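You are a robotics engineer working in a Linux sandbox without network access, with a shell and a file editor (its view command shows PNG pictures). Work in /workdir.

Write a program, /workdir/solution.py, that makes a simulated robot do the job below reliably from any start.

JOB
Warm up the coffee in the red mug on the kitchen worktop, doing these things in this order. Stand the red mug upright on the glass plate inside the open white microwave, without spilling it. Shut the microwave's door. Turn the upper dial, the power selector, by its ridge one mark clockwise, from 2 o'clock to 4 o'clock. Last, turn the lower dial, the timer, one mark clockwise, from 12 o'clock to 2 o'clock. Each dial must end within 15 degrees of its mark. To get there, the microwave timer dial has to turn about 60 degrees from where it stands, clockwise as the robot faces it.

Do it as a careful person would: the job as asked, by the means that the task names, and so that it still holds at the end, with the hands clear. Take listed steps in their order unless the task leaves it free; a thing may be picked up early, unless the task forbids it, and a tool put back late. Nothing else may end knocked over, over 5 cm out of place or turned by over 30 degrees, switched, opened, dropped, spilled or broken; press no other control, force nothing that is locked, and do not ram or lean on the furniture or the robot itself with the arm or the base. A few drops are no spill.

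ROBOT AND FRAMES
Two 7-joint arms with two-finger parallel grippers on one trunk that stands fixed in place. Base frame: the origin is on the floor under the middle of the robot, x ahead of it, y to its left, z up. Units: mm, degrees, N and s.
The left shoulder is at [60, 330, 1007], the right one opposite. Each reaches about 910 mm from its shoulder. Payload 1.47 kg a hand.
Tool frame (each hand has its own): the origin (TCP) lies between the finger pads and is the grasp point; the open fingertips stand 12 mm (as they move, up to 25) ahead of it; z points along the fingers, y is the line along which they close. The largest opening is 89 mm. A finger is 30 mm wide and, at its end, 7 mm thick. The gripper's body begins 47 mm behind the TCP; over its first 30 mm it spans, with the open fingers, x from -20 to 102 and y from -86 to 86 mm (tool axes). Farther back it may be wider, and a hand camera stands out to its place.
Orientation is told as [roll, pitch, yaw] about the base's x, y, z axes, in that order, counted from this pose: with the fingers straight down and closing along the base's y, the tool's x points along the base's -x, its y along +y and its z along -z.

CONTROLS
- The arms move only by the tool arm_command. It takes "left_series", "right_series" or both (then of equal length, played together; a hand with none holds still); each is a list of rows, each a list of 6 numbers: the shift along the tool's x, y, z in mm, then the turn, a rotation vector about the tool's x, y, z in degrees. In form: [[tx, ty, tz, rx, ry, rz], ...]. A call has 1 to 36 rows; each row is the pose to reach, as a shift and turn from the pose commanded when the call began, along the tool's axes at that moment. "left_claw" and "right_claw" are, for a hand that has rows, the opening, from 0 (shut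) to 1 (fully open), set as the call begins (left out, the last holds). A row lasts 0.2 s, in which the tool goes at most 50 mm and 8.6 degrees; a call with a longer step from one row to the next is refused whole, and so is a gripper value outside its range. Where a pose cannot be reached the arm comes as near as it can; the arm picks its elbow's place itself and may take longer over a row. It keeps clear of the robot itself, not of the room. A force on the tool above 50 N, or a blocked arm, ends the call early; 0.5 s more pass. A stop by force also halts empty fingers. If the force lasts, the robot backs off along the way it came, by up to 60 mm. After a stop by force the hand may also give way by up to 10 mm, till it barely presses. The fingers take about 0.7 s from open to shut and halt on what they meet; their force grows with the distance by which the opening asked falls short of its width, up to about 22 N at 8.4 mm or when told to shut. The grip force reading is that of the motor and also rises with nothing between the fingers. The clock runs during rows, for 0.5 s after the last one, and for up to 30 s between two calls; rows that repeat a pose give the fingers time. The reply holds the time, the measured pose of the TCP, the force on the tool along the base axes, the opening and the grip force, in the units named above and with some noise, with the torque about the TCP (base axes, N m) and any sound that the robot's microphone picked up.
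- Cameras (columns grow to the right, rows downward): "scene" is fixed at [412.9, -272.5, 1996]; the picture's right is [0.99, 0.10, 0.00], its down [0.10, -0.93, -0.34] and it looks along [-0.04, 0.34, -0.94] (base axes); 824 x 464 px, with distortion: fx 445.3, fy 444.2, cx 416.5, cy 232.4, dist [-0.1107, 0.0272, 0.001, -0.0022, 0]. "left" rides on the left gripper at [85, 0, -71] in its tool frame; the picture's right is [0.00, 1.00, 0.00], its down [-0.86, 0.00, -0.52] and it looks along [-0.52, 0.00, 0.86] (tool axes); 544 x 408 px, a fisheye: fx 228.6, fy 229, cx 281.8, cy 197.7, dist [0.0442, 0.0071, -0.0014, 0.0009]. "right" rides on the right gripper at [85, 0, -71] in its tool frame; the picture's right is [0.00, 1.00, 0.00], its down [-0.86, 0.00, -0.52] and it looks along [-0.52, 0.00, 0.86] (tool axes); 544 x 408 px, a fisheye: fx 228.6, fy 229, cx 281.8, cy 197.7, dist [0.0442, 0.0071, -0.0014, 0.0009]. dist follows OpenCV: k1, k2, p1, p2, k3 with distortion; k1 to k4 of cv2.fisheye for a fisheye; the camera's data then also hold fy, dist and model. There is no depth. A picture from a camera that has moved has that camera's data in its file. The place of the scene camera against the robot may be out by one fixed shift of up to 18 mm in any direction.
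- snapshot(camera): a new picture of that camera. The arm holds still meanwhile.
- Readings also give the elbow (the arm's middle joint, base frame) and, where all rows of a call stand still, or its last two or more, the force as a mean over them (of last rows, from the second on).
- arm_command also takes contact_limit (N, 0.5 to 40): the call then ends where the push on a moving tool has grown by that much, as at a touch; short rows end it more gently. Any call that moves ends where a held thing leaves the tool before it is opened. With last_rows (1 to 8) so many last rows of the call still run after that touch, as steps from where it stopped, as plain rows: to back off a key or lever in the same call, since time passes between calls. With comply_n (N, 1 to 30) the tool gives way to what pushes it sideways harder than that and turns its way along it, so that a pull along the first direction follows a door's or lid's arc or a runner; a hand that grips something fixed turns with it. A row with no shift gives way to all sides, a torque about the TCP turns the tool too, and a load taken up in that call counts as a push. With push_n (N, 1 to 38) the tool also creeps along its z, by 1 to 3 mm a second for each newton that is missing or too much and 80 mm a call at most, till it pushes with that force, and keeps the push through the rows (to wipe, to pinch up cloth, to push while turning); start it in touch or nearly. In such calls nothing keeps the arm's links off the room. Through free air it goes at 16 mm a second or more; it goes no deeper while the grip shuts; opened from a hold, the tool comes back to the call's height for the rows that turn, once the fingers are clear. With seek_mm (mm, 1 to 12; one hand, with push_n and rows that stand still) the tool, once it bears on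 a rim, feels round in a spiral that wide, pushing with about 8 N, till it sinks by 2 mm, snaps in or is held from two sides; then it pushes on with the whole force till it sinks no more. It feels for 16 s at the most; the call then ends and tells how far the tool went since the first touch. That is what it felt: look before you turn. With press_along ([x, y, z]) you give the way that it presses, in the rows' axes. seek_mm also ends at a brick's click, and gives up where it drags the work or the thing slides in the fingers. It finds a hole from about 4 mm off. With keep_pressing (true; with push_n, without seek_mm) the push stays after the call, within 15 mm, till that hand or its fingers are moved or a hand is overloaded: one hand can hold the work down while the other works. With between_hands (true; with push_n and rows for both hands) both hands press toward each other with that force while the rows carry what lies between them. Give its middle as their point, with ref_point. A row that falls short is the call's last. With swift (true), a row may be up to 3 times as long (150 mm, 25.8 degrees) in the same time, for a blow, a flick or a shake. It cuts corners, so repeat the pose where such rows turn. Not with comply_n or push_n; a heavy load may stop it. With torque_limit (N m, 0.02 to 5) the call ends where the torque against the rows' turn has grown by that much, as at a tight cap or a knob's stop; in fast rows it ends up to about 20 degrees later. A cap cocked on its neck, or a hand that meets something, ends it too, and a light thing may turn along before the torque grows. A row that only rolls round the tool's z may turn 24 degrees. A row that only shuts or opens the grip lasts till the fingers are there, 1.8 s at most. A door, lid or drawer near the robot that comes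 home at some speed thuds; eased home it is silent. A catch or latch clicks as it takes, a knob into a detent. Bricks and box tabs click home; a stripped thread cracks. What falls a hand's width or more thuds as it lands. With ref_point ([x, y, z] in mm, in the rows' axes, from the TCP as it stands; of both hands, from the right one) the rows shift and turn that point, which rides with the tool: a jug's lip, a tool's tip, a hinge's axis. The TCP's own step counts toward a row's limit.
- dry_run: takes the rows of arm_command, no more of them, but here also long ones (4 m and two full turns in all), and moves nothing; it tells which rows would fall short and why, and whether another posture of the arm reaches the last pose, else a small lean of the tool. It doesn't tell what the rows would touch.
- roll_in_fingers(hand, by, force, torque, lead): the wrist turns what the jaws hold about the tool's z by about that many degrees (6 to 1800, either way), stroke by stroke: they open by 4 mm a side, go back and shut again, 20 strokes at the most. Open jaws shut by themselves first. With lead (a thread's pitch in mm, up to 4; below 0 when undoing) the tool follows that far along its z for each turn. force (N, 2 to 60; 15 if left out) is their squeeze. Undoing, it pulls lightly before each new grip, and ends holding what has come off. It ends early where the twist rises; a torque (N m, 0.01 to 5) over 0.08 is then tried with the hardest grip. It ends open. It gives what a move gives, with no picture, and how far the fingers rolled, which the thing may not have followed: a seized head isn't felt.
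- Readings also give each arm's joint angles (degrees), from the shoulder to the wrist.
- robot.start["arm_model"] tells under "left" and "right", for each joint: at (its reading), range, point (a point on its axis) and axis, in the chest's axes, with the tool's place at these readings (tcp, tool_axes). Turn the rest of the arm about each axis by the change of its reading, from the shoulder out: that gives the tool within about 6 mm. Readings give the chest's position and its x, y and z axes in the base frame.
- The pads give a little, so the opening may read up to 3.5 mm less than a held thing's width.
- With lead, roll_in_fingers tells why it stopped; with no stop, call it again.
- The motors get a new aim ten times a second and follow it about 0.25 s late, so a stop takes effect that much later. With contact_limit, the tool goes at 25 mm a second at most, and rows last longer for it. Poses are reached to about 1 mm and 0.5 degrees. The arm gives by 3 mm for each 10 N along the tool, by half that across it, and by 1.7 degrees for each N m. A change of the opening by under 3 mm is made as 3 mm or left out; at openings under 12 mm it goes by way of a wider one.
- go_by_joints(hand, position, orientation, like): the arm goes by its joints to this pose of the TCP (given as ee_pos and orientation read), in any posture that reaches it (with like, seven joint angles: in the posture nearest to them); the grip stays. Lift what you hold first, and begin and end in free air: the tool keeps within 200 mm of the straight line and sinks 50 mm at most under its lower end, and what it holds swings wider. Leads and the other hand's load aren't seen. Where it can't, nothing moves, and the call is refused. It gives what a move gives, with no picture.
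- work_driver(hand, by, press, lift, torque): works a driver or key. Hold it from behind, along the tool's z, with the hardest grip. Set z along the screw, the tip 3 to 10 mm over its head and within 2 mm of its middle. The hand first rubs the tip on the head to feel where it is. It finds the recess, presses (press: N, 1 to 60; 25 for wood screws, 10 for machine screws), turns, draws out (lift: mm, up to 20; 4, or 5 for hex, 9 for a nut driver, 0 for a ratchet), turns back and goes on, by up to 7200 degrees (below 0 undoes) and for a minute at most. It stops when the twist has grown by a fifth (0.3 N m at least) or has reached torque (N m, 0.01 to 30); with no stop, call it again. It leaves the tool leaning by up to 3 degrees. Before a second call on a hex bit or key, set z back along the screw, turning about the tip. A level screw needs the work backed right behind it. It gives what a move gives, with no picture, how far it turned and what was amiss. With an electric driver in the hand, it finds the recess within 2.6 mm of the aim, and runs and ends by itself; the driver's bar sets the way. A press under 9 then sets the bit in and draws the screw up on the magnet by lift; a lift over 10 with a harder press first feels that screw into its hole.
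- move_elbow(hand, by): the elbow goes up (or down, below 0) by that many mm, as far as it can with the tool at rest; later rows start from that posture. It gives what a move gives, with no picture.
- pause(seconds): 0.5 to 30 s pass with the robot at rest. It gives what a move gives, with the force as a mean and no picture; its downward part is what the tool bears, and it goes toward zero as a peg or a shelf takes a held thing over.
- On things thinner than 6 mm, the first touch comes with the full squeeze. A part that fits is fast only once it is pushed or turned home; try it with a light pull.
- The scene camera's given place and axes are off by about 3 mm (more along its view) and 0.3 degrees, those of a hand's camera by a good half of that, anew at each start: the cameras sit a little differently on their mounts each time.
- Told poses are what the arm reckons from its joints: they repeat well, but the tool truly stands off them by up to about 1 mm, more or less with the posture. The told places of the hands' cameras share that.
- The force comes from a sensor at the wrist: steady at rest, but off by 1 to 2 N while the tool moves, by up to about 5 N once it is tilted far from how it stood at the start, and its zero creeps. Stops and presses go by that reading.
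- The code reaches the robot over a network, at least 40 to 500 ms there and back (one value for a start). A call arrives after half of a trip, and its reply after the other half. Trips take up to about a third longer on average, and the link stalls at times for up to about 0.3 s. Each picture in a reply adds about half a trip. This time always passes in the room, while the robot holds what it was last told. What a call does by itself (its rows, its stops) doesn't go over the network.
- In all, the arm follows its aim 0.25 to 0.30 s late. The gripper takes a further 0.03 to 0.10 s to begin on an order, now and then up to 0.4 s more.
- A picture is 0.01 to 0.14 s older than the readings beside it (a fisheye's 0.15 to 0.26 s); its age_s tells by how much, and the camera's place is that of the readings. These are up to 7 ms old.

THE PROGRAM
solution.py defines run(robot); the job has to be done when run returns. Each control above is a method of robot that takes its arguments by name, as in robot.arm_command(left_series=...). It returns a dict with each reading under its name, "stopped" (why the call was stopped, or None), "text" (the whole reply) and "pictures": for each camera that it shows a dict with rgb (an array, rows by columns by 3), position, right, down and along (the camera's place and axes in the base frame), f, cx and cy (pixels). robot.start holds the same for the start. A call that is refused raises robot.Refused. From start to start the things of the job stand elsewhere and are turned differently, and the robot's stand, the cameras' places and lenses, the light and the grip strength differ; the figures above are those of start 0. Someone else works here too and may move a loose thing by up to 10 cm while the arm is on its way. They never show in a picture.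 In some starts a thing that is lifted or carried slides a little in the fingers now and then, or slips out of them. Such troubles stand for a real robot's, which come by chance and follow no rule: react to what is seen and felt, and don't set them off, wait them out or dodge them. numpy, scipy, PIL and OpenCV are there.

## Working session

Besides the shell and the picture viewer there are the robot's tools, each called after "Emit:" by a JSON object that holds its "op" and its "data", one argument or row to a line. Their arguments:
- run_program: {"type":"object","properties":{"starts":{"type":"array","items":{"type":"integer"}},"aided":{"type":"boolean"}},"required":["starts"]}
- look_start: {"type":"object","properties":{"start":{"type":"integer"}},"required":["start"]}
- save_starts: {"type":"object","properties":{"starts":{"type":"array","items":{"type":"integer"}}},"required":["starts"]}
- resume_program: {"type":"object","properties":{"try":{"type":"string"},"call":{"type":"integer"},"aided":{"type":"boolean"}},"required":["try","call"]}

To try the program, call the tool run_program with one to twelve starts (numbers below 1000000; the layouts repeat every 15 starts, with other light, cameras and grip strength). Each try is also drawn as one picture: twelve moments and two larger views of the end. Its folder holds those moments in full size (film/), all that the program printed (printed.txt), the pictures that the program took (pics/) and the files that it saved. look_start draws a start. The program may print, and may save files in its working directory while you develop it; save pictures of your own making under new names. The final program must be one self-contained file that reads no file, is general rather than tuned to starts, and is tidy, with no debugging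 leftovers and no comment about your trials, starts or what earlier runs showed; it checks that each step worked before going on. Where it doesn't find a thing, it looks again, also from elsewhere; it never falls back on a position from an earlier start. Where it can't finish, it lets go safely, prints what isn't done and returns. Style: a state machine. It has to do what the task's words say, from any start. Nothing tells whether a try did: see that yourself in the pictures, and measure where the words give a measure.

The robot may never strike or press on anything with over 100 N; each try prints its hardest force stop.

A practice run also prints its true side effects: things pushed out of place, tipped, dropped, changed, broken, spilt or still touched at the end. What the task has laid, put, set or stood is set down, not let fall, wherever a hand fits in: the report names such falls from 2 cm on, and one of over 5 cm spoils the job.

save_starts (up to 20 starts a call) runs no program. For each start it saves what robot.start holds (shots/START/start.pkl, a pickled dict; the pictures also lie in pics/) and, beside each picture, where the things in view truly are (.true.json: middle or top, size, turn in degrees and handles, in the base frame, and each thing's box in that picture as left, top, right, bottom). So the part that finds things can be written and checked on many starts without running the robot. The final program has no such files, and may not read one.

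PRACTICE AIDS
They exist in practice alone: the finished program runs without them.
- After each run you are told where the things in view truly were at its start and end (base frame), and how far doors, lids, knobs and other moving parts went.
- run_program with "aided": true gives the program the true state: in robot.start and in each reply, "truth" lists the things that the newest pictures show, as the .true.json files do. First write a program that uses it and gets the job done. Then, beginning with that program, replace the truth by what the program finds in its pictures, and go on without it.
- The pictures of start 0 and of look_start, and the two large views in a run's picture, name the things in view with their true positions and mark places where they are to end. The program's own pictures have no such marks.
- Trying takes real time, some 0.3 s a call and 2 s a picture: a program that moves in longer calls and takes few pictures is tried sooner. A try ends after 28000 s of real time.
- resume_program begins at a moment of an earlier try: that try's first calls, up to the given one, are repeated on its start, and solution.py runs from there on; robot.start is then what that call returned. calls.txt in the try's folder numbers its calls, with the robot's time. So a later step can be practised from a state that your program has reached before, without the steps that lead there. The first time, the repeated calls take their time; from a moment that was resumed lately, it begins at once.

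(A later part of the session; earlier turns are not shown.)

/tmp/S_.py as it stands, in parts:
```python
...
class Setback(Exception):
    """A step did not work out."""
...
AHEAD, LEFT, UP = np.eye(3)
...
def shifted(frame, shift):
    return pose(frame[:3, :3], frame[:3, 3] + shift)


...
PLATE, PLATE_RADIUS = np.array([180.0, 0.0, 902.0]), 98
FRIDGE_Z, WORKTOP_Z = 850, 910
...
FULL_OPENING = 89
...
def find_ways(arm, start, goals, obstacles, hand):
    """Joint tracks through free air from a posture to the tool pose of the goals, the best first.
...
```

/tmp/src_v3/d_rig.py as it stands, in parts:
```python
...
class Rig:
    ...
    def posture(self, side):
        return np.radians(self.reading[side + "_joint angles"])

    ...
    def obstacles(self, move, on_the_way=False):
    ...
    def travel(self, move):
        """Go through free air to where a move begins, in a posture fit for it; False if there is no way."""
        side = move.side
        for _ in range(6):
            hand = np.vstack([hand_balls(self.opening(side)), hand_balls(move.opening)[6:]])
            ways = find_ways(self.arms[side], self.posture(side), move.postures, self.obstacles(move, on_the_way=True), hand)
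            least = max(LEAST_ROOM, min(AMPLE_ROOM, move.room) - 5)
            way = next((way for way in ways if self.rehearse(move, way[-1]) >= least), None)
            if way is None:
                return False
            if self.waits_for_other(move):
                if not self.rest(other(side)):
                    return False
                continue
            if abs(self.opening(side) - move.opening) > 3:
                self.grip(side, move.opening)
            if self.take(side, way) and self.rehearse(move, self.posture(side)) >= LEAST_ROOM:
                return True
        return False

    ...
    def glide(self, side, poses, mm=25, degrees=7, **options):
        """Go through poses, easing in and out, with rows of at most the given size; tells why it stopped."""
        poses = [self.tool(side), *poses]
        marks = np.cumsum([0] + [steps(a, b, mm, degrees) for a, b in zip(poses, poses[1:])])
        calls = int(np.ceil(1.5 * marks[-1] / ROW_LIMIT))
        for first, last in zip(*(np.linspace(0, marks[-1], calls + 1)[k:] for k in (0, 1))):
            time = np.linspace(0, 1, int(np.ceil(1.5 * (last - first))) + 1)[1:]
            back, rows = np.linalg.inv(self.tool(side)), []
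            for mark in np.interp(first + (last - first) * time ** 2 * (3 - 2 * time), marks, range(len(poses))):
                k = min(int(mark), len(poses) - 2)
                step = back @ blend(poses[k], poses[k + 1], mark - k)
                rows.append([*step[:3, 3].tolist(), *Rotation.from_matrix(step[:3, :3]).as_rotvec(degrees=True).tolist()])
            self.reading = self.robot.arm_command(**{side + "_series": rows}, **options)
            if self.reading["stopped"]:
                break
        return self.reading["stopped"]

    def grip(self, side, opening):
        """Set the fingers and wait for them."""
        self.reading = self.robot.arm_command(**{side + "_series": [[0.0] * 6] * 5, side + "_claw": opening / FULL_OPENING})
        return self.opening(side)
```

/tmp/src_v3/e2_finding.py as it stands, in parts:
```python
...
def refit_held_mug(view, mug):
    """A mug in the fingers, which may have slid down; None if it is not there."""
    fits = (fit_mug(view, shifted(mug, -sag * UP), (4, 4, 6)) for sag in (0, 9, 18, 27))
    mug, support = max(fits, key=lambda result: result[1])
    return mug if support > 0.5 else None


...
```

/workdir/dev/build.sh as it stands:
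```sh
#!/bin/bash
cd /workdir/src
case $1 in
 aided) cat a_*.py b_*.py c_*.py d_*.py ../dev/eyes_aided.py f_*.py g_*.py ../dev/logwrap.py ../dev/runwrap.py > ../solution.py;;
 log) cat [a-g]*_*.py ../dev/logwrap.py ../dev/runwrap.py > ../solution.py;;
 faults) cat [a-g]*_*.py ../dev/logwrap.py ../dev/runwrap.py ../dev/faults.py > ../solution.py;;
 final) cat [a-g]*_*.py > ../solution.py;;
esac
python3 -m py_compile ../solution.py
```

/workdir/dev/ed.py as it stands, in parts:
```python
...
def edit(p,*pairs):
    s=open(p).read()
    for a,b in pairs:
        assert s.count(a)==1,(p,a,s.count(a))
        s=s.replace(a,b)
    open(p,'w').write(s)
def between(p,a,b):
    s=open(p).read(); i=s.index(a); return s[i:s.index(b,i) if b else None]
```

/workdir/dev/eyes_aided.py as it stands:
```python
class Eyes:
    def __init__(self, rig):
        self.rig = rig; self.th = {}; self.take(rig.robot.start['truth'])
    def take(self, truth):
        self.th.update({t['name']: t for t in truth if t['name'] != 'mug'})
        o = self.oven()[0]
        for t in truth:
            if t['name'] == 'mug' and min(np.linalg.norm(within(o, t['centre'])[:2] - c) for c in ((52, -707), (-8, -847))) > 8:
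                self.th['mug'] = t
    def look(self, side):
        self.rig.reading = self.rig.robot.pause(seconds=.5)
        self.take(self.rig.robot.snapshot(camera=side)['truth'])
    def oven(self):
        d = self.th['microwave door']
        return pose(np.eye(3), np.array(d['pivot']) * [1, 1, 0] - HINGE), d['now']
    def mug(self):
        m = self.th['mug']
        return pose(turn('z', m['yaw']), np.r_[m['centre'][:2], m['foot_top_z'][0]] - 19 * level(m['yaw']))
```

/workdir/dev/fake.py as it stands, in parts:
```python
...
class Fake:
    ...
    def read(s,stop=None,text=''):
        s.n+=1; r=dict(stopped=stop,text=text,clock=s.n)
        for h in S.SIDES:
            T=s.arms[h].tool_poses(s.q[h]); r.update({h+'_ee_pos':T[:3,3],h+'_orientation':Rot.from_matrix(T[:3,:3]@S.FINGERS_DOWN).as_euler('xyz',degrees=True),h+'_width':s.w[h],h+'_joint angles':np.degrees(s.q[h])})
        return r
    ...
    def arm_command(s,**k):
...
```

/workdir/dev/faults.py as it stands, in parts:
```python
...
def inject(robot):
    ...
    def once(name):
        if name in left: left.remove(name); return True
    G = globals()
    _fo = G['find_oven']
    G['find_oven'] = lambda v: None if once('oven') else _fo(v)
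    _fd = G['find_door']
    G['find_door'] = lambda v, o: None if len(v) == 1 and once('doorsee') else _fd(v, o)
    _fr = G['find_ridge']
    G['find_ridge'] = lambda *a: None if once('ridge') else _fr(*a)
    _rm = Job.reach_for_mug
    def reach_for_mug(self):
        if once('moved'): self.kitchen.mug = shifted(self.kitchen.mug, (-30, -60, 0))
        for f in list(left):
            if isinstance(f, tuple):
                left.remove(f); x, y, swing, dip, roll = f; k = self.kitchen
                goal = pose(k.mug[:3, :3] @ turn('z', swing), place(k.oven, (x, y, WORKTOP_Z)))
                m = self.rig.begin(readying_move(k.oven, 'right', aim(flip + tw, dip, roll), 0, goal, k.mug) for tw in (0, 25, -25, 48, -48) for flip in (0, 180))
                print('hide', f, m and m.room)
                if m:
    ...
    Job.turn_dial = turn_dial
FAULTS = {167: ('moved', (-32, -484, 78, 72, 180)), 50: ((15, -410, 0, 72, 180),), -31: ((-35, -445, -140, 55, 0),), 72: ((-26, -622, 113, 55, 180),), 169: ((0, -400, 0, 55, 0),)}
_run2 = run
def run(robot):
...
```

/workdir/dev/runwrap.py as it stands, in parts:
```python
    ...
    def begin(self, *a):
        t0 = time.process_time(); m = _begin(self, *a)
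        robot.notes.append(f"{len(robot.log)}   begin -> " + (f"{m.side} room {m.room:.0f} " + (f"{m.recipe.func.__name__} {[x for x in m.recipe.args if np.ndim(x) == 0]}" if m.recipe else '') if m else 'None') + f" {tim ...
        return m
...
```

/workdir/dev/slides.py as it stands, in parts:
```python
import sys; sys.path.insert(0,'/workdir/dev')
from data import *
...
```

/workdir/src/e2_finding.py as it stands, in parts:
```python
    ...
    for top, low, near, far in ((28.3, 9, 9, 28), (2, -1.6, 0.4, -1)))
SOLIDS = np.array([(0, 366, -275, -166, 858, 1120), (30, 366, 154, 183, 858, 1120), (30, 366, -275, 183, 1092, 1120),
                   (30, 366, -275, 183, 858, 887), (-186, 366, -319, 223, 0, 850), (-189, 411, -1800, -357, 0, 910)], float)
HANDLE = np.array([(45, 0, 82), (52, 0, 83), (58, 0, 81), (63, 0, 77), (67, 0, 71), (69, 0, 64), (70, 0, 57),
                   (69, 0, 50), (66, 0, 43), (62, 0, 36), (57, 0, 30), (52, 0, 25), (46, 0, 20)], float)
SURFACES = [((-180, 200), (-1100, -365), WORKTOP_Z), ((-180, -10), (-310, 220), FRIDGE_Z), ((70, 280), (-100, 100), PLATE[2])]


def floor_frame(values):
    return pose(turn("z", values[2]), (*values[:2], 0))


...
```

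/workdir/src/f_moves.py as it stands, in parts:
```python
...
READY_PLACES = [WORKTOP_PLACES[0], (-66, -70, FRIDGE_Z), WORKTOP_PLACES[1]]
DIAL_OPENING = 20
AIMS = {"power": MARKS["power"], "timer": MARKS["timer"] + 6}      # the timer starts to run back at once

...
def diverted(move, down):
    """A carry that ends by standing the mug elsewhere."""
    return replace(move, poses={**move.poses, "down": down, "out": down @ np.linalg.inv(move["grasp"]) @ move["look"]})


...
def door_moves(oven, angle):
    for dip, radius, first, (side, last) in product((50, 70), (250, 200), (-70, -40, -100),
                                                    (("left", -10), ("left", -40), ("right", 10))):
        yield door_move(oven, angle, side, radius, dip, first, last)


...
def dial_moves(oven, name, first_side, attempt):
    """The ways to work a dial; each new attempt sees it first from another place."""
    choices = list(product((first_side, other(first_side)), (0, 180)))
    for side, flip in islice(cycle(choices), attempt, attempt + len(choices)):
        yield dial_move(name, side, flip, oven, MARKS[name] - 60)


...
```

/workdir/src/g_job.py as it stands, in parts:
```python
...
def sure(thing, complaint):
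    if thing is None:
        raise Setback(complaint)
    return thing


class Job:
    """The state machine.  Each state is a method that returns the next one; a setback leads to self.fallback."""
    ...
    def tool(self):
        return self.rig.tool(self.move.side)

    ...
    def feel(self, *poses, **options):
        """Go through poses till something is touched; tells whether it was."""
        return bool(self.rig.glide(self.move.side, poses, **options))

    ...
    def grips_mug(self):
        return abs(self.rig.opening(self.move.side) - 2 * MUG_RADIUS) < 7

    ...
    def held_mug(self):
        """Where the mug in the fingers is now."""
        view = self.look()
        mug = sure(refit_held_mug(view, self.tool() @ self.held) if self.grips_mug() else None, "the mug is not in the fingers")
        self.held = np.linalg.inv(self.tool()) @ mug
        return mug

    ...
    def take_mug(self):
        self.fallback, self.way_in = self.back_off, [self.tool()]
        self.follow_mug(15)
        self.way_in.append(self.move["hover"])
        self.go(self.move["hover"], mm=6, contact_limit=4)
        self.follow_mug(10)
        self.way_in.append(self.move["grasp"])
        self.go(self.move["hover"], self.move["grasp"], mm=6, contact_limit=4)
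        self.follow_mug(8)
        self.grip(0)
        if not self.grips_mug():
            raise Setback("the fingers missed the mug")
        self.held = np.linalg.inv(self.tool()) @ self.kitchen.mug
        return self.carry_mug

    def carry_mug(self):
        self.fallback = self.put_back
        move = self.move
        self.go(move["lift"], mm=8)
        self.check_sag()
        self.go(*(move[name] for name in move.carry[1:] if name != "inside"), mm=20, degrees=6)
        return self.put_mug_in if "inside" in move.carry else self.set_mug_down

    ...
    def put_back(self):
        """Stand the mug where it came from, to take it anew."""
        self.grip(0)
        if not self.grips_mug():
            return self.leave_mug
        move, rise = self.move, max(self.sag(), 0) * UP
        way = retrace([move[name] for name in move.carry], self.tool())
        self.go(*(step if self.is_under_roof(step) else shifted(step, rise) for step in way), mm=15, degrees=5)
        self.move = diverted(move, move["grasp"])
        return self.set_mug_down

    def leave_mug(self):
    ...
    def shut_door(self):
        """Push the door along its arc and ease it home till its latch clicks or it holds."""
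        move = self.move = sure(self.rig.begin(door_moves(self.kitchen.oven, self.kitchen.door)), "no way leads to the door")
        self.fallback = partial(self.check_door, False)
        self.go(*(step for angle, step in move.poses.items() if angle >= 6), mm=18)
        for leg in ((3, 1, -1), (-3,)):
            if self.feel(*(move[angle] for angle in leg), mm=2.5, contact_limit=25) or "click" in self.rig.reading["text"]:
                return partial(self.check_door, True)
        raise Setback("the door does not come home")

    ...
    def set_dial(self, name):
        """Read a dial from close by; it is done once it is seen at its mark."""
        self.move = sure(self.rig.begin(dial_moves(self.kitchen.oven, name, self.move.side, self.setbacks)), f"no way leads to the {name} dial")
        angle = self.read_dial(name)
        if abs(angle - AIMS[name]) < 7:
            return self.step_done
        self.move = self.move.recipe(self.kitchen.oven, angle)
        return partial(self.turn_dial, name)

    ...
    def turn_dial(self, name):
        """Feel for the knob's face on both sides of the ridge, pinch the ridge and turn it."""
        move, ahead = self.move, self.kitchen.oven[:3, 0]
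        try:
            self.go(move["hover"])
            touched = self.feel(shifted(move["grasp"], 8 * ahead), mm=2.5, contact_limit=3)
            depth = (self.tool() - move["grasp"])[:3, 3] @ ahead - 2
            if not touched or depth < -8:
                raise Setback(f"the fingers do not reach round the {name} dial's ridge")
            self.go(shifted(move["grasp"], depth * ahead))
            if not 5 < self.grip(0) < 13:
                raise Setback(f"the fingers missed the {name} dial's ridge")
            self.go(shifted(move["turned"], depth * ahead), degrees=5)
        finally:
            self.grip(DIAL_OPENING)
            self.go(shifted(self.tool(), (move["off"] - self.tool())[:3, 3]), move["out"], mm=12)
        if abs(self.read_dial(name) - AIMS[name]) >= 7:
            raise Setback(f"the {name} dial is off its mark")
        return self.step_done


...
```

```bash
cd /workdir/dev; cat > /tmp/e2.py <<'EOF'
import sys; sys.path.insert(0,'/workdir/dev')
from ed import *
edit('d_rig.py',
('''            ways = find_ways(self.arms[side], self.posture(side), move.postures, self.obstacles(move, on_the_way=True), hand)
''','''            obstacles = self.obstacles(move, on_the_way=True)
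            ways = find_ways(self.arms[side], self.posture(side), move.postures, obstacles, hand)
'''),
('''                rows.append([*step[:3, 3].tolist(), *Rotation.from_matrix(step[:3, :3]).as_rotvec(degrees=True).tolist()])
''','''                rows.append(np.r_[step[:3, 3], Rotation.from_matrix(step[:3, :3]).as_rotvec(degrees=True)].tolist())
'''),
('''        self.reading = self.robot.arm_command(**{side + "_series": [[0.0] * 6] * 5, side + "_claw": opening / FULL_OPENING})
''','''        standstill = [[0.0] * 6] * 5
        self.reading = self.robot.arm_command(**{side + "_series": standstill, side + "_claw": opening / FULL_OPENING})
'''))
edit('e2_finding.py',
(between('e2_finding.py','SOLIDS = ','HANDLE = '),'''SOLIDS = np.array([                                            # what may hide a part of an outline
    (0, 366, -275, -166, 858, 1120), (30, 366, 154, 183, 858, 1120), (30, 366, -275, 183, 1092, 1120),
    (30, 366, -275, 183, 858, 887), (-186, 366, -319, 223, 0, FRIDGE_Z), (-189, 411, -1800, -357, 0, WORKTOP_Z),
], float)
'''),
(between('e2_finding.py','SURFACES = ','\n\ndef floor_frame'),'''SURFACES = [((-180, 200), (-1100, -365), WORKTOP_Z),           # where a mug may stand: x, y, z
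            ((-180, -10), (-310, 220), FRIDGE_Z),
            ((70, 280), (-100, 100), PLATE[2])]
'''))
edit('g_job.py',
('''        mug = sure(refit_held_mug(view, self.tool() @ self.held) if self.grips_mug() else None, "the mug is not in the fingers")
''','''        if not self.grips_mug():
            raise Setback("the mug has slipped out of the fingers")
        mug = sure(refit_held_mug(view, self.tool() @ self.held), "the mug is not seen in the fingers")
'''),
('''        self.move = diverted(move, move["grasp"])
        return self.set_mug_down
''','''        self.fallback, self.move = self.let_go, diverted(move, move["grasp"])
        return self.set_mug_down

    def let_go(self):
        """Lower the mug to where it came from by feel alone, and leave it there."""
        if not self.grips_mug():
            return self.leave_mug
        self.feel(shifted(self.move["down"], -2 * UP), mm=1.5, contact_limit=6)
        self.fallback, self.way_in = self.back_off, [self.move["out"], self.tool()]
        return self.back_off
'''),
('''        move = self.move = sure(self.rig.begin(door_moves(self.kitchen.oven, self.kitchen.door)), "no way leads to the door")
''','''        moves = door_moves(self.kitchen.oven, self.kitchen.door)
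        move = self.move = sure(self.rig.begin(moves), "no way leads to the door")
'''),
('''            if self.feel(*(move[angle] for angle in leg), mm=2.5, contact_limit=25) or "click" in self.rig.reading["text"]:
''','''            holds = self.feel(*(move[angle] for angle in leg), mm=2.5, contact_limit=25)
            if holds or "click" in self.rig.reading["text"]:
'''),
('''        self.move = sure(self.rig.begin(dial_moves(self.kitchen.oven, name, self.move.side, self.setbacks)), f"no way leads to the {name} dial")
''','''        moves = dial_moves(self.kitchen.oven, name, self.move.side, self.setbacks)
        self.move = sure(self.rig.begin(moves), f"no way leads to the {name} dial")
'''),
('''        if abs(angle - AIMS[name]) < 7:
''','''        if abs(angle - AIMS[name]) < DIAL_LEEWAY:
'''),
('''- AIMS[name]) >= 7:''','''- AIMS[name]) >= DIAL_LEEWAY:'''))
edit('f_moves.py',('DIAL_OPENING = 20\n','DIAL_OPENING, DIAL_LEEWAY = 20, 7\n'))
EOF
python3 /tmp/e2.py; sed -i 's/ put_back / put_back let_go /' runwrap.py
python3 - <<'EOF'
p='/workdir/dev/faults.py'; s=open(p).read()
s=s.replace("    _rm = Job.reach_for_mug\n","    _rh = G['refit_held_mug']\n    G['refit_held_mug'] = lambda *a: None if once('blind') else _rh(*a)\n    _rm = Job.reach_for_mug\n")
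s=s[:s.index('FAULTS = ')]+"""FAULTS = {167: ('blind', 'blind'), -36: ('blind', 'blind'), 137: ('blind',) * 40}
"""+s[s.index('_run2 = run'):]
open(p,'w').write(s)
EOF
./build.sh faults; export OMP_NUM_THREADS=1 OPENBLAS_NUM_THREADS=1; timeout 300 python3 -W ignore fake.py real 0 1
```

```text
0 [654. 227.] [ -49. -454.] 167 ["rread[(-180, 90, 'low'), 0]r29", 'lload[10, 10, 165]r43'] ok cpu 12 rows 766
```

Emit:
{"op": "run_program", "data": {
  "starts": [45,40,31],
  "aided": true
}}

```text
start 45: the program ran to its end; ended at 355 s after 140 calls; force stops 0; side effects: none; picture: runs/015_start45/film.png
truly, at the start (base frame, mm): mug middle [586.0, -223.0, 957.0], turned 167.0 degrees; microwave plate top [834.0, 227.0, 902.0], turned -90.0 degrees; microwave door middle [482.0, 394.0, 991.0], turned to 90.0 degrees (shut 0.0, open 100.0); microwave power dial middle [640.0, 6.0, 1044.0], turned to 60.0 degrees (shut 0.0, open 180.0); microwave timer dial middle [640.0, 6.0, 947.0], turned to 0.0 degrees (shut 0.0, open 300.0); mug middle [646.0, -620.0, 957.0], turned -60.0 degrees; mug middle [706.0, -480.0, 957.0], turned -120.0 degrees; pod lid middle [739.0, -300.0, 1148.0], turned to -0.0 degrees (shut 0.0, open 85.0)
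truly, at the end (base frame, mm): mug middle [830.0, 224.0, 949.0], turned -154.0 degrees; microwave door middle [668.0, 236.0, 991.0], turned to -0.0 degrees (shut 0.0, open 100.0); microwave power dial middle [640.0, 6.0, 1044.0], turned to 120.1 degrees (shut 0.0, open 180.0); microwave timer dial middle [640.0, 6.0, 947.0], turned to 59.2 degrees (shut 0.0, open 300.0)
truly, parts that move: microwave door turns from 0 (shut) to 100 (open) degrees: 90 at the start, -0 to 90 on the way, -0 at the end; microwave power dial turns from 0 (shut) to 180 (open) degrees: 60 at the start, 59 to 120.2 on the way, 120.1 at the end; microwave timer dial turns from 0 (shut) to 300 (open) degrees: 0 at the start, 0 to 65.5 on the way, 59.2 at the end; pod lid turns from 0 (shut) to 85 (open) degrees: -0 at the start, -0 to -0 on the way, -0 at the end; brew button slides from 0 (shut) to 3 (open) mm: -0 at the start, -0 to -0 on the way, -0 at the end; top drawer slides from 0 (shut) to 455 (open) mm: 0 at the start, 0 to 0 on the way, 0 at the end; second drawer slides from 0 (shut) to 455 (open) mm: 0 at the start, 0 to 0 on the way, 0 at the end; microwave turntable turns from 0 (shut) to 90 (open) degrees: 0 at the start, 0 to 386.1 on the way, 386.1 at the end
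faults ('blind', 'blind')
Setback: the mug is not seen in the fingers
Setback: the mug is not seen in the fingers
The coffee is warming up.
cpu 18 sag [0.2, -0.7, 0.4, 0.5]

start 40: the program ran to its end; ended at 312 s after 124 calls; force stops 0; side effects: none; picture: runs/015_start40/film.png
truly, at the start (base frame, mm): mug middle [421.0, -379.0, 957.0], turned -36.0 degrees; microwave plate top [734.0, 227.0, 902.0], turned -90.0 degrees; microwave door middle [382.0, 394.0, 991.0], turned to 90.0 degrees (shut 0.0, open 100.0); microwave power dial middle [540.0, 6.0, 1044.0], turned to 60.0 degrees (shut 0.0, open 180.0); microwave timer dial middle [540.0, 6.0, 947.0], turned to 0.0 degrees (shut 0.0, open 300.0); pod lid middle [639.0, -300.0, 1148.0], turned to -0.0 degrees (shut 0.0, open 85.0); tea towel middle [692.0, 180.0, 1123.0], its own corners [[806.0, 347.0, 1121.0], [801.0, 345.0, 1123.0], [802.0, 338.0, 1124.0], [802.0, 333.0, 1126.0]], 27% lying open
truly, at the end (base frame, mm): mug middle [733.0, 221.0, 949.0], turned -152.0 degrees; microwave door middle [568.0, 236.0, 991.0], turned to -0.0 degrees (shut 0.0, open 100.0); microwave power dial middle [540.0, 6.0, 1044.0], turned to 120.0 degrees (shut 0.0, open 180.0); microwave timer dial middle [540.0, 6.0, 947.0], turned to 59.8 degrees (shut 0.0, open 300.0); mug middle [546.0, -620.0, 957.0], turned -60.0 degrees
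truly, parts that move: microwave door turns from 0 (shut) to 100 (open) degrees: 90 at the start, -0 to 90 on the way, -0 at the end; microwave power dial turns from 0 (shut) to 180 (open) degrees: 60 at the start, 58.7 to 120 on the way, 120 at the end; microwave timer dial turns from 0 (shut) to 300 (open) degrees: 0 at the start, 0 to 66.3 on the way, 59.8 at the end; pod lid turns from 0 (shut) to 85 (open) degrees: -0 at the start, -0 to -0 on the way, -0 at the end; brew button slides from 0 (shut) to 3 (open) mm: -0 at the start, -0 to -0 on the way, -0 at the end; top drawer slides from 0 (shut) to 455 (open) mm: 0 at the start, 0 to 0 on the way, 0 at the end; second drawer slides from 0 (shut) to 455 (open) mm: 0 at the start, 0 to 0 on the way, 0 at the end; microwave turntable turns from 0 (shut) to 90 (open) degrees: 0 at the start, 0 to 443.2 on the way, 443.2 at the end
faults ('blind', 'blind')
Setback: the mug is not seen in the fingers
Setback: the mug is not seen in the fingers
The coffee is warming up.
cpu 23 sag [-0.6, -0.4, -0.4]

start 31: the program ran to its end; ended at 222 s after 108 calls; force stops 0; side effects: none; picture: runs/015_start31/film.png
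truly, at the start (base frame, mm): mug middle [447.0, -512.0, 957.0], turned 137.0 degrees; microwave plate top [733.0, -23.0, 902.0], turned -90.0 degrees; microwave door middle [382.0, 144.0, 991.0], turned to 90.0 degrees (shut 0.0, open 100.0); microwave power dial middle [540.0, -244.0, 1044.0], turned to 60.0 degrees (shut 0.0, open 180.0); microwave timer dial middle [540.0, -244.0, 947.0], turned to 0.0 degrees (shut 0.0, open 300.0); tea towel middle [692.0, -70.0, 1123.0], its own corners [[806.0, 97.0, 1121.0], [801.0, 95.0, 1123.0], [802.0, 88.0, 1124.0], [802.0, 83.0, 1126.0]], 27% lying open; pod lid middle [639.0, -550.0, 1148.0], turned to -0.0 degrees (shut 0.0, open 85.0); microwave turntable middle [733.0, -23.0, 898.0], turned to 0.0 degrees (shut 0.0, open 90.0); tumbler middle [766.0, -53.0, 1484.0], turned -103.0 degrees
truly, at the end (base frame, mm): mug middle [445.0, -513.0, 957.0], turned 136.0 degrees; microwave plate top [733.0, -23.0, 902.0], turned -90.0 degrees; microwave door middle [382.0, 144.0, 991.0], turned to 90.0 degrees (shut 0.0, open 100.0); microwave power dial middle [540.0, -244.0, 1044.0], turned to 60.0 degrees (shut 0.0, open 180.0); microwave timer dial middle [540.0, -244.0, 947.0], turned to 0.0 degrees (shut 0.0, open 300.0); pod lid middle [639.0, -550.0, 1148.0], turned to -0.0 degrees (shut 0.0, open 85.0)
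truly, parts that move: microwave door turns from 0 (shut) to 100 (open) degrees: 90 at the start, 90 to 90 on the way, 90 at the end; microwave power dial turns from 0 (shut) to 180 (open) degrees: 60 at the start, 60 to 60 on the way, 60 at the end; microwave timer dial turns from 0 (shut) to 300 (open) degrees: 0 at the start, 0 to 0 on the way, 0 at the end; pod lid turns from 0 (shut) to 85 (open) degrees: -0 at the start, -0 to -0 on the way, -0 at the end; microwave turntable turns from 0 (shut) to 90 (open) degrees: 0 at the start, 0 to 0 on the way, 0 at the end; brew button slides from 0 (shut) to 3 (open) mm: -0 at the start, -0 to -0 on the way, -0 at the end; coffee maker power button slides from 0 (shut) to 3 (open) mm: -0 at the start, -0 to -0 on the way, -0 at the end; top drawer slides from 0 (shut) to 455 (open) mm: 0 at the start, 0 to 0 on the way, 0 at the end
faults ('blind', 'blind', 'blind', 'blind', 'blind', 'blind', 'blind', 'blind', 'blind', 'blind', 'blind', 'blind', 'blind', 'blind', 'blind', 'blind', 'blind', 'blind', 'blind', 'blind', 'blind', 'blind', 'blind', 'blind', 'blind', 'blind', 'blind', 'blind', 'blind', 'blind', 'blind', 'blind', 'blind', 'blind', 'blind', 'blind', 'blind', 'blind', 'blind', 'blind')
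Setback: the mug is not seen in the fingers
Setback: the mug is not seen in the fingers
Setback: the mug is not seen in the fingers
Setback: the mug is not seen in the fingers
Setback: the mug is not seen in the fingers
Setback: the mug is not seen in the fingers
Setback: the mug is not seen in the fingers
Setback: the mug is not seen in the fingers
Not done: stand the red mug on the plate, shut the door, turn the power selector, turn the timer
cpu 16 sag [-0.3, 0.2, 0.8, 0.1]
```

```bash
cd /workdir; dev/build.sh final; rm -rf /tmp/src_v4; cp -r src /tmp/src_v4; awk 'length>120{print FILENAME": "FNR}' solution.py; grep -nE "truth|open\(|pickle|print\(|TODO|debug" solution.py; tail -5 solution.py; md5sum solution.py
```

```text
1025:                print(f"Setback: {setback}")
1027:        print("Not done: " + ", ".join(name for name, _ in self.todo) if self.todo else "The coffee is warming up.")
        return self.step_done


def run(robot):
    Job(robot).run()
24a6d3c3191d718766dbfb276f0658ba  solution.py
```

Emit:
{"op": "run_program", "data": {
  "starts": [1005,1006,1007,1008,1009,1010,1011,1012]
}}

```text
start 1005: the program ran to its end; ended at 277 s after 111 calls; force stops 0; side effects: none; picture: runs/016_start1005/film.png
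truly, at the start (base frame, mm): mug middle [586.0, -223.0, 957.0], turned 167.0 degrees; microwave plate top [834.0, 227.0, 902.0], turned -90.0 degrees; microwave door middle [482.0, 394.0, 991.0], turned to 90.0 degrees (shut 0.0, open 100.0); microwave power dial middle [640.0, 6.0, 1044.0], turned to 60.0 degrees (shut 0.0, open 180.0); microwave timer dial middle [640.0, 6.0, 947.0], turned to 0.0 degrees (shut 0.0, open 300.0); pod lid middle [739.0, -300.0, 1148.0], turned to -0.0 degrees (shut 0.0, open 85.0)
truly, at the end (base frame, mm): mug middle [829.0, 225.0, 949.0], turned 173.0 degrees; microwave door middle [668.0, 236.0, 991.0], turned to -0.0 degrees (shut 0.0, open 100.0); microwave power dial middle [640.0, 6.0, 1044.0], turned to 120.0 degrees (shut 0.0, open 180.0); microwave timer dial middle [640.0, 6.0, 947.0], turned to 59.4 degrees (shut 0.0, open 300.0)
truly, parts that move: microwave door turns from 0 (shut) to 100 (open) degrees: 90 at the start, -0 to 90 on the way, -0 at the end; microwave power dial turns from 0 (shut) to 180 (open) degrees: 60 at the start, 59 to 120 on the way, 120 at the end; microwave timer dial turns from 0 (shut) to 300 (open) degrees: 0 at the start, 0 to 65.7 on the way, 59.4 at the end; pod lid turns from 0 (shut) to 85 (open) degrees: -0 at the start, -0 to -0 on the way, -0 at the end; brew button slides from 0 (shut) to 3 (open) mm: -0 at the start, -0 to -0 on the way, -0 at the end; top drawer slides from 0 (shut) to 455 (open) mm: 0 at the start, 0 to 0 on the way, 0 at the end; second drawer slides from 0 (shut) to 455 (open) mm: 0 at the start, 0 to 0 on the way, 0 at the end; microwave turntable turns from 0 (shut) to 90 (open) degrees: 0 at the start, 0 to 353.4 on the way, 353.4 at the end
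The coffee is warming up.

start 1006: the program ran to its end; ended at 283 s after 111 calls; force stops 0; side effects: none; picture: runs/016_start1006/film.png
truly, at the start (base frame, mm): mug middle [447.0, -512.0, 957.0], turned 137.0 degrees; microwave plate top [733.0, -23.0, 902.0], turned -90.0 degrees; microwave door middle [382.0, 144.0, 991.0], turned to 90.0 degrees (shut 0.0, open 100.0); microwave power dial middle [540.0, -244.0, 1044.0], turned to 60.0 degrees (shut 0.0, open 180.0); microwave timer dial middle [540.0, -244.0, 947.0], turned to 0.0 degrees (shut 0.0, open 300.0); tea towel middle [692.0, -70.0, 1123.0], its own corners [[806.0, 97.0, 1121.0], [801.0, 95.0, 1123.0], [802.0, 88.0, 1124.0], [802.0, 83.0, 1126.0]], 27% lying open
truly, at the end (base frame, mm): mug middle [735.0, -15.0, 949.0], turned 109.0 degrees; microwave door middle [568.0, -14.0, 991.0], turned to -0.0 degrees (shut 0.0, open 100.0); microwave power dial middle [540.0, -244.0, 1044.0], turned to 120.0 degrees (shut 0.0, open 180.0); microwave timer dial middle [540.0, -244.0, 947.0], turned to 59.8 degrees (shut 0.0, open 300.0); pod lid middle [639.0, -550.0, 1148.0], turned to -0.0 degrees (shut 0.0, open 85.0)
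truly, parts that move: microwave door turns from 0 (shut) to 100 (open) degrees: 90 at the start, -0 to 90 on the way, -0 at the end; microwave power dial turns from 0 (shut) to 180 (open) degrees: 60 at the start, 59.2 to 120 on the way, 120 at the end; microwave timer dial turns from 0 (shut) to 300 (open) degrees: 0 at the start, 0 to 65.7 on the way, 59.8 at the end; pod lid turns from 0 (shut) to 85 (open) degrees: -0 at the start, -0 to -0 on the way, -0 at the end; coffee maker power button slides from 0 (shut) to 3 (open) mm: -0 at the start, -0 to -0 on the way, -0 at the end; top drawer slides from 0 (shut) to 455 (open) mm: 0 at the start, 0 to 0 on the way, 0 at the end; second drawer slides from 0 (shut) to 455 (open) mm: 0 at the start, 0 to 0 on the way, 0 at the end; microwave turntable turns from 0 (shut) to 90 (open) degrees: 0 at the start, 0 to 348.5 on the way, 348.5 at the end
The coffee is warming up.

start 1007: the program ran to its end; ended at 308 s after 110 calls; force stops 0; side effects: none; picture: runs/016_start1007/film.png
truly, at the start (base frame, mm): mug middle [525.0, -424.0, 957.0], turned 153.0 degrees; microwave plate top [834.0, 227.0, 902.0], turned -90.0 degrees; microwave door middle [482.0, 394.0, 991.0], turned to 90.0 degrees (shut 0.0, open 100.0); microwave power dial middle [640.0, 6.0, 1044.0], turned to 60.0 degrees (shut 0.0, open 180.0); microwave timer dial middle [640.0, 6.0, 947.0], turned to 0.0 degrees (shut 0.0, open 300.0)
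truly, at the end (base frame, mm): mug middle [831.0, 222.0, 949.0], turned -129.0 degrees; microwave door middle [668.0, 236.0, 991.0], turned to -0.0 degrees (shut 0.0, open 100.0); microwave power dial middle [640.0, 6.0, 1044.0], turned to 120.1 degrees (shut 0.0, open 180.0); microwave timer dial middle [640.0, 6.0, 947.0], turned to 59.2 degrees (shut 0.0, open 300.0)
truly, parts that move: microwave door turns from 0 (shut) to 100 (open) degrees: 90 at the start, -0 to 90 on the way, -0 at the end; microwave power dial turns from 0 (shut) to 180 (open) degrees: 60 at the start, 59 to 120.1 on the way, 120.1 at the end; microwave timer dial turns from 0 (shut) to 300 (open) degrees: 0 at the start, 0 to 65.9 on the way, 59.2 at the end; pod lid turns from 0 (shut) to 85 (open) degrees: -0 at the start, -0 to -0 on the way, -0 at the end; coffee maker power button slides from 0 (shut) to 3 (open) mm: -0 at the start, -0 to -0 on the way, -0 at the end; brew button slides from 0 (shut) to 3 (open) mm: -0 at the start, -0 to -0 on the way, -0 at the end; kettle lid turns from 0 (shut) to 82 (open) degrees: -0 at the start, -0 to -0 on the way, -0 at the end; kettle switch turns from 0 (shut) to 14 (open) degrees: 0 at the start, 0 to 0 on the way, 0 at the end
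The coffee is warming up.

start 1008: the program ran to its end; ended at 251 s after 88 calls; force stops 0; side effects: none; picture: runs/016_start1008/film.png
truly, at the start (base frame, mm): mug middle [626.0, -337.0, 957.0], turned -31.0 degrees; microwave plate top [934.0, 227.0, 902.0], turned -90.0 degrees; microwave door middle [582.0, 394.0, 991.0], turned to 90.0 degrees (shut 0.0, open 100.0); microwave power dial middle [740.0, 6.0, 1044.0], turned to 60.0 degrees (shut 0.0, open 180.0); microwave timer dial middle [740.0, 6.0, 947.0], turned to 0.0 degrees (shut 0.0, open 300.0)
truly, at the end (base frame, mm): mug middle [931.0, 224.0, 949.0], turned -163.0 degrees; microwave door middle [768.0, 236.0, 991.0], turned to -0.0 degrees (shut 0.0, open 100.0); microwave power dial middle [740.0, 6.0, 1044.0], turned to 120.0 degrees (shut 0.0, open 180.0); microwave timer dial middle [740.0, 6.0, 947.0], turned to 59.7 degrees (shut 0.0, open 300.0)
truly, parts that move: microwave door turns from 0 (shut) to 100 (open) degrees: 90 at the start, -0 to 90 on the way, -0 at the end; microwave power dial turns from 0 (shut) to 180 (open) degrees: 60 at the start, 59.9 to 120 on the way, 120 at the end; microwave timer dial turns from 0 (shut) to 300 (open) degrees: 0 at the start, 0 to 66.1 on the way, 59.7 at the end; pod lid turns from 0 (shut) to 85 (open) degrees: -0 at the start, -0 to -0 on the way, -0 at the end; brew button slides from 0 (shut) to 3 (open) mm: -0 at the start, -0 to -0 on the way, -0 at the end; microwave turntable turns from 0 (shut) to 90 (open) degrees: 0 at the start, 0 to 614.1 on the way, 614.1 at the end; top drawer slides from 0 (shut) to 455 (open) mm: 0 at the start, 0 to 0 on the way, 0 at the end; second drawer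 slides from 0 (shut) to 455 (open) mm: 0 at the start, 0 to 0 on the way, 0 at the end
The coffee is warming up.

start 1009: the program ran to its end; ended at 295 s after 110 calls; force stops 0; side effects: none; picture: runs/016_start1009/film.png
truly, at the start (base frame, mm): mug middle [595.0, -232.0, 957.0], turned 159.0 degrees; microwave plate top [883.0, 277.0, 902.0], turned -90.0 degrees; microwave door middle [532.0, 444.0, 991.0], turned to 90.0 degrees (shut 0.0, open 100.0); microwave power dial middle [690.0, 56.0, 1044.0], turned to 60.0 degrees (shut 0.0, open 180.0); microwave timer dial middle [690.0, 56.0, 947.0], turned to 0.0 degrees (shut 0.0, open 300.0)
truly, at the end (base frame, mm): mug middle [880.0, 275.0, 949.0], turned -175.0 degrees; microwave door middle [718.0, 286.0, 991.0], turned to -0.0 degrees (shut 0.0, open 100.0); microwave power dial middle [690.0, 56.0, 1044.0], turned to 120.0 degrees (shut 0.0, open 180.0); microwave timer dial middle [690.0, 56.0, 947.0], turned to 59.6 degrees (shut 0.0, open 300.0)
truly, parts that move: microwave door turns from 0 (shut) to 100 (open) degrees: 90 at the start, -0 to 90 on the way, -0 at the end; microwave power dial turns from 0 (shut) to 180 (open) degrees: 60 at the start, 60 to 120 on the way, 120 at the end; microwave timer dial turns from 0 (shut) to 300 (open) degrees: 0 at the start, 0 to 66 on the way, 59.6 at the end; pod lid turns from 0 (shut) to 85 (open) degrees: -0 at the start, -0 to -0 on the way, -0 at the end; brew button slides from 0 (shut) to 3 (open) mm: -0 at the start, -0 to -0 on the way, -0 at the end; top drawer slides from 0 (shut) to 455 (open) mm: 0 at the start, 0 to 0 on the way, 0 at the end; second drawer slides from 0 (shut) to 455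 (open) mm: 0 at the start, 0 to 0 on the way, 0 at the end; microwave turntable turns from 0 (shut) to 90 (open) degrees: 0 at the start, 0 to 359.1 on the way, 359.1 at the end
The coffee is warming up.

start 1010: the program ran to its end; ended at 199 s after 80 calls; force stops 0; side effects: none; picture: runs/016_start1010/film.png
truly, at the start (base frame, mm): mug middle [459.0, -333.0, 957.0], turned -62.0 degrees; microwave plate top [734.0, 227.0, 902.0], turned -90.0 degrees; microwave door middle [382.0, 394.0, 991.0], turned to 90.0 degrees (shut 0.0, open 100.0); microwave power dial middle [540.0, 6.0, 1044.0], turned to 60.0 degrees (shut 0.0, open 180.0); microwave timer dial middle [540.0, 6.0, 947.0], turned to 0.0 degrees (shut 0.0, open 300.0); tea towel middle [692.0, 180.0, 1123.0], its own corners [[806.0, 347.0, 1121.0], [801.0, 345.0, 1123.0], [802.0, 338.0, 1124.0], [802.0, 333.0, 1126.0]], 27% lying open; pod lid middle [639.0, -300.0, 1148.0], turned to -0.0 degrees (shut 0.0, open 85.0)
truly, at the end (base frame, mm): mug middle [741.0, 229.0, 949.0], turned 69.0 degrees; microwave door middle [568.0, 236.0, 991.0], turned to -0.0 degrees (shut 0.0, open 100.0); microwave power dial middle [540.0, 6.0, 1044.0], turned to 120.2 degrees (shut 0.0, open 180.0); microwave timer dial middle [540.0, 6.0, 947.0], turned to 60.3 degrees (shut 0.0, open 300.0); mug middle [546.0, -620.0, 957.0], turned -60.0 degrees
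truly, parts that move: microwave door turns from 0 (shut) to 100 (open) degrees: 90 at the start, -0 to 90 on the way, -0 at the end; microwave power dial turns from 0 (shut) to 180 (open) degrees: 60 at the start, 60 to 120.2 on the way, 120.2 at the end; microwave timer dial turns from 0 (shut) to 300 (open) degrees: 0 at the start, 0 to 65.9 on the way, 60.3 at the end; pod lid turns from 0 (shut) to 85 (open) degrees: -0 at the start, -0 to -0 on the way, -0 at the end; coffee maker power button slides from 0 (shut) to 3 (open) mm: -0 at the start, -0 to -0 on the way, -0 at the end; brew button slides from 0 (shut) to 3 (open) mm: -0 at the start, -0 to -0 on the way, -0 at the end; top drawer slides from 0 (shut) to 455 (open) mm: 0 at the start, 0 to 0 on the way, 0 at the end; second drawer slides from 0 (shut) to 455 (open) mm: 0 at the start, 0 to 0 on the way, 0 at the end
The coffee is warming up.

start 1011: the program ran to its end; ended at 291 s after 111 calls; force stops 0; side effects: none; picture: runs/016_start1011/film.png
truly, at the start (base frame, mm): mug middle [625.0, -376.0, 957.0], turned 72.0 degrees; microwave plate top [934.0, 227.0, 902.0], turned -90.0 degrees; microwave door middle [582.0, 394.0, 991.0], turned to 90.0 degrees (shut 0.0, open 100.0); microwave power dial middle [740.0, 6.0, 1044.0], turned to 60.0 degrees (shut 0.0, open 180.0); microwave timer dial middle [740.0, 6.0, 947.0], turned to 0.0 degrees (shut 0.0, open 300.0)
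truly, at the end (base frame, mm): mug middle [931.0, 226.0, 949.0], turned 147.0 degrees; microwave door middle [768.0, 236.0, 991.0], turned to -0.0 degrees (shut 0.0, open 100.0); microwave power dial middle [740.0, 6.0, 1044.0], turned to 119.6 degrees (shut 0.0, open 180.0); microwave timer dial middle [740.0, 6.0, 947.0], turned to 59.7 degrees (shut 0.0, open 300.0)
truly, parts that move: microwave door turns from 0 (shut) to 100 (open) degrees: 90 at the start, -0 to 90 on the way, -0 at the end; microwave power dial turns from 0 (shut) to 180 (open) degrees: 60 at the start, 60 to 119.6 on the way, 119.6 at the end; microwave timer dial turns from 0 (shut) to 300 (open) degrees: 0 at the start, 0 to 65.7 on the way, 59.7 at the end; pod lid turns from 0 (shut) to 85 (open) degrees: -0 at the start, -0 to -0 on the way, -0 at the end; brew button slides from 0 (shut) to 3 (open) mm: -0 at the start, -0 to -0 on the way, -0 at the end; top drawer slides from 0 (shut) to 455 (open) mm: 0 at the start, 0 to 0 on the way, 0 at the end; microwave turntable turns from 0 (shut) to 90 (open) degrees: 0 at the start, 0 to 628 on the way, 628 at the end; second drawer slides from 0 (shut) to 455 (open) mm: 0 at the start, 0 to 0 on the way, 0 at the end
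The coffee is warming up.

start 1012: the program ran to its end; ended at 256 s after 106 calls; force stops 0; side effects: none; picture: runs/016_start1012/film.png
truly, at the start (base frame, mm): mug middle [536.0, -348.0, 957.0], turned 88.0 degrees; microwave plate top [834.0, 227.0, 902.0], turned -90.0 degrees; microwave door middle [482.0, 394.0, 991.0], turned to 90.0 degrees (shut 0.0, open 100.0); microwave power dial middle [640.0, 6.0, 1044.0], turned to 60.0 degrees (shut 0.0, open 180.0); microwave timer dial middle [640.0, 6.0, 947.0], turned to 0.0 degrees (shut 0.0, open 300.0)
truly, at the end (base frame, mm): mug middle [828.0, 227.0, 949.0], turned 158.0 degrees; microwave door middle [668.0, 236.0, 991.0], turned to -0.0 degrees (shut 0.0, open 100.0); microwave power dial middle [640.0, 6.0, 1044.0], turned to 120.2 degrees (shut 0.0, open 180.0); microwave timer dial middle [640.0, 6.0, 947.0], turned to 59.6 degrees (shut 0.0, open 300.0)
truly, parts that move: microwave door turns from 0 (shut) to 100 (open) degrees: 90 at the start, -0 to 90 on the way, -0 at the end; microwave power dial turns from 0 (shut) to 180 (open) degrees: 60 at the start, 60 to 120.2 on the way, 120.2 at the end; microwave timer dial turns from 0 (shut) to 300 (open) degrees: 0 at the start, 0 to 65.7 on the way, 59.6 at the end; pod lid turns from 0 (shut) to 85 (open) degrees: -0 at the start, -0 to -0 on the way, -0 at the end; brew button slides from 0 (shut) to 3 (open) mm: -0 at the start, -0 to -0 on the way, -0 at the end; top drawer slides from 0 (shut) to 455 (open) mm: 0 at the start, 0 to 0 on the way, 0 at the end; second drawer slides from 0 (shut) to 455 (open) mm: 0 at the start, 0 to 0 on the way, 0 at the end; microwave turntable turns from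 0 (shut) to 90 (open) degrees: 0 at the start, 0 to 349.8 on the way, 349.8 at the end
The coffee is warming up.
```

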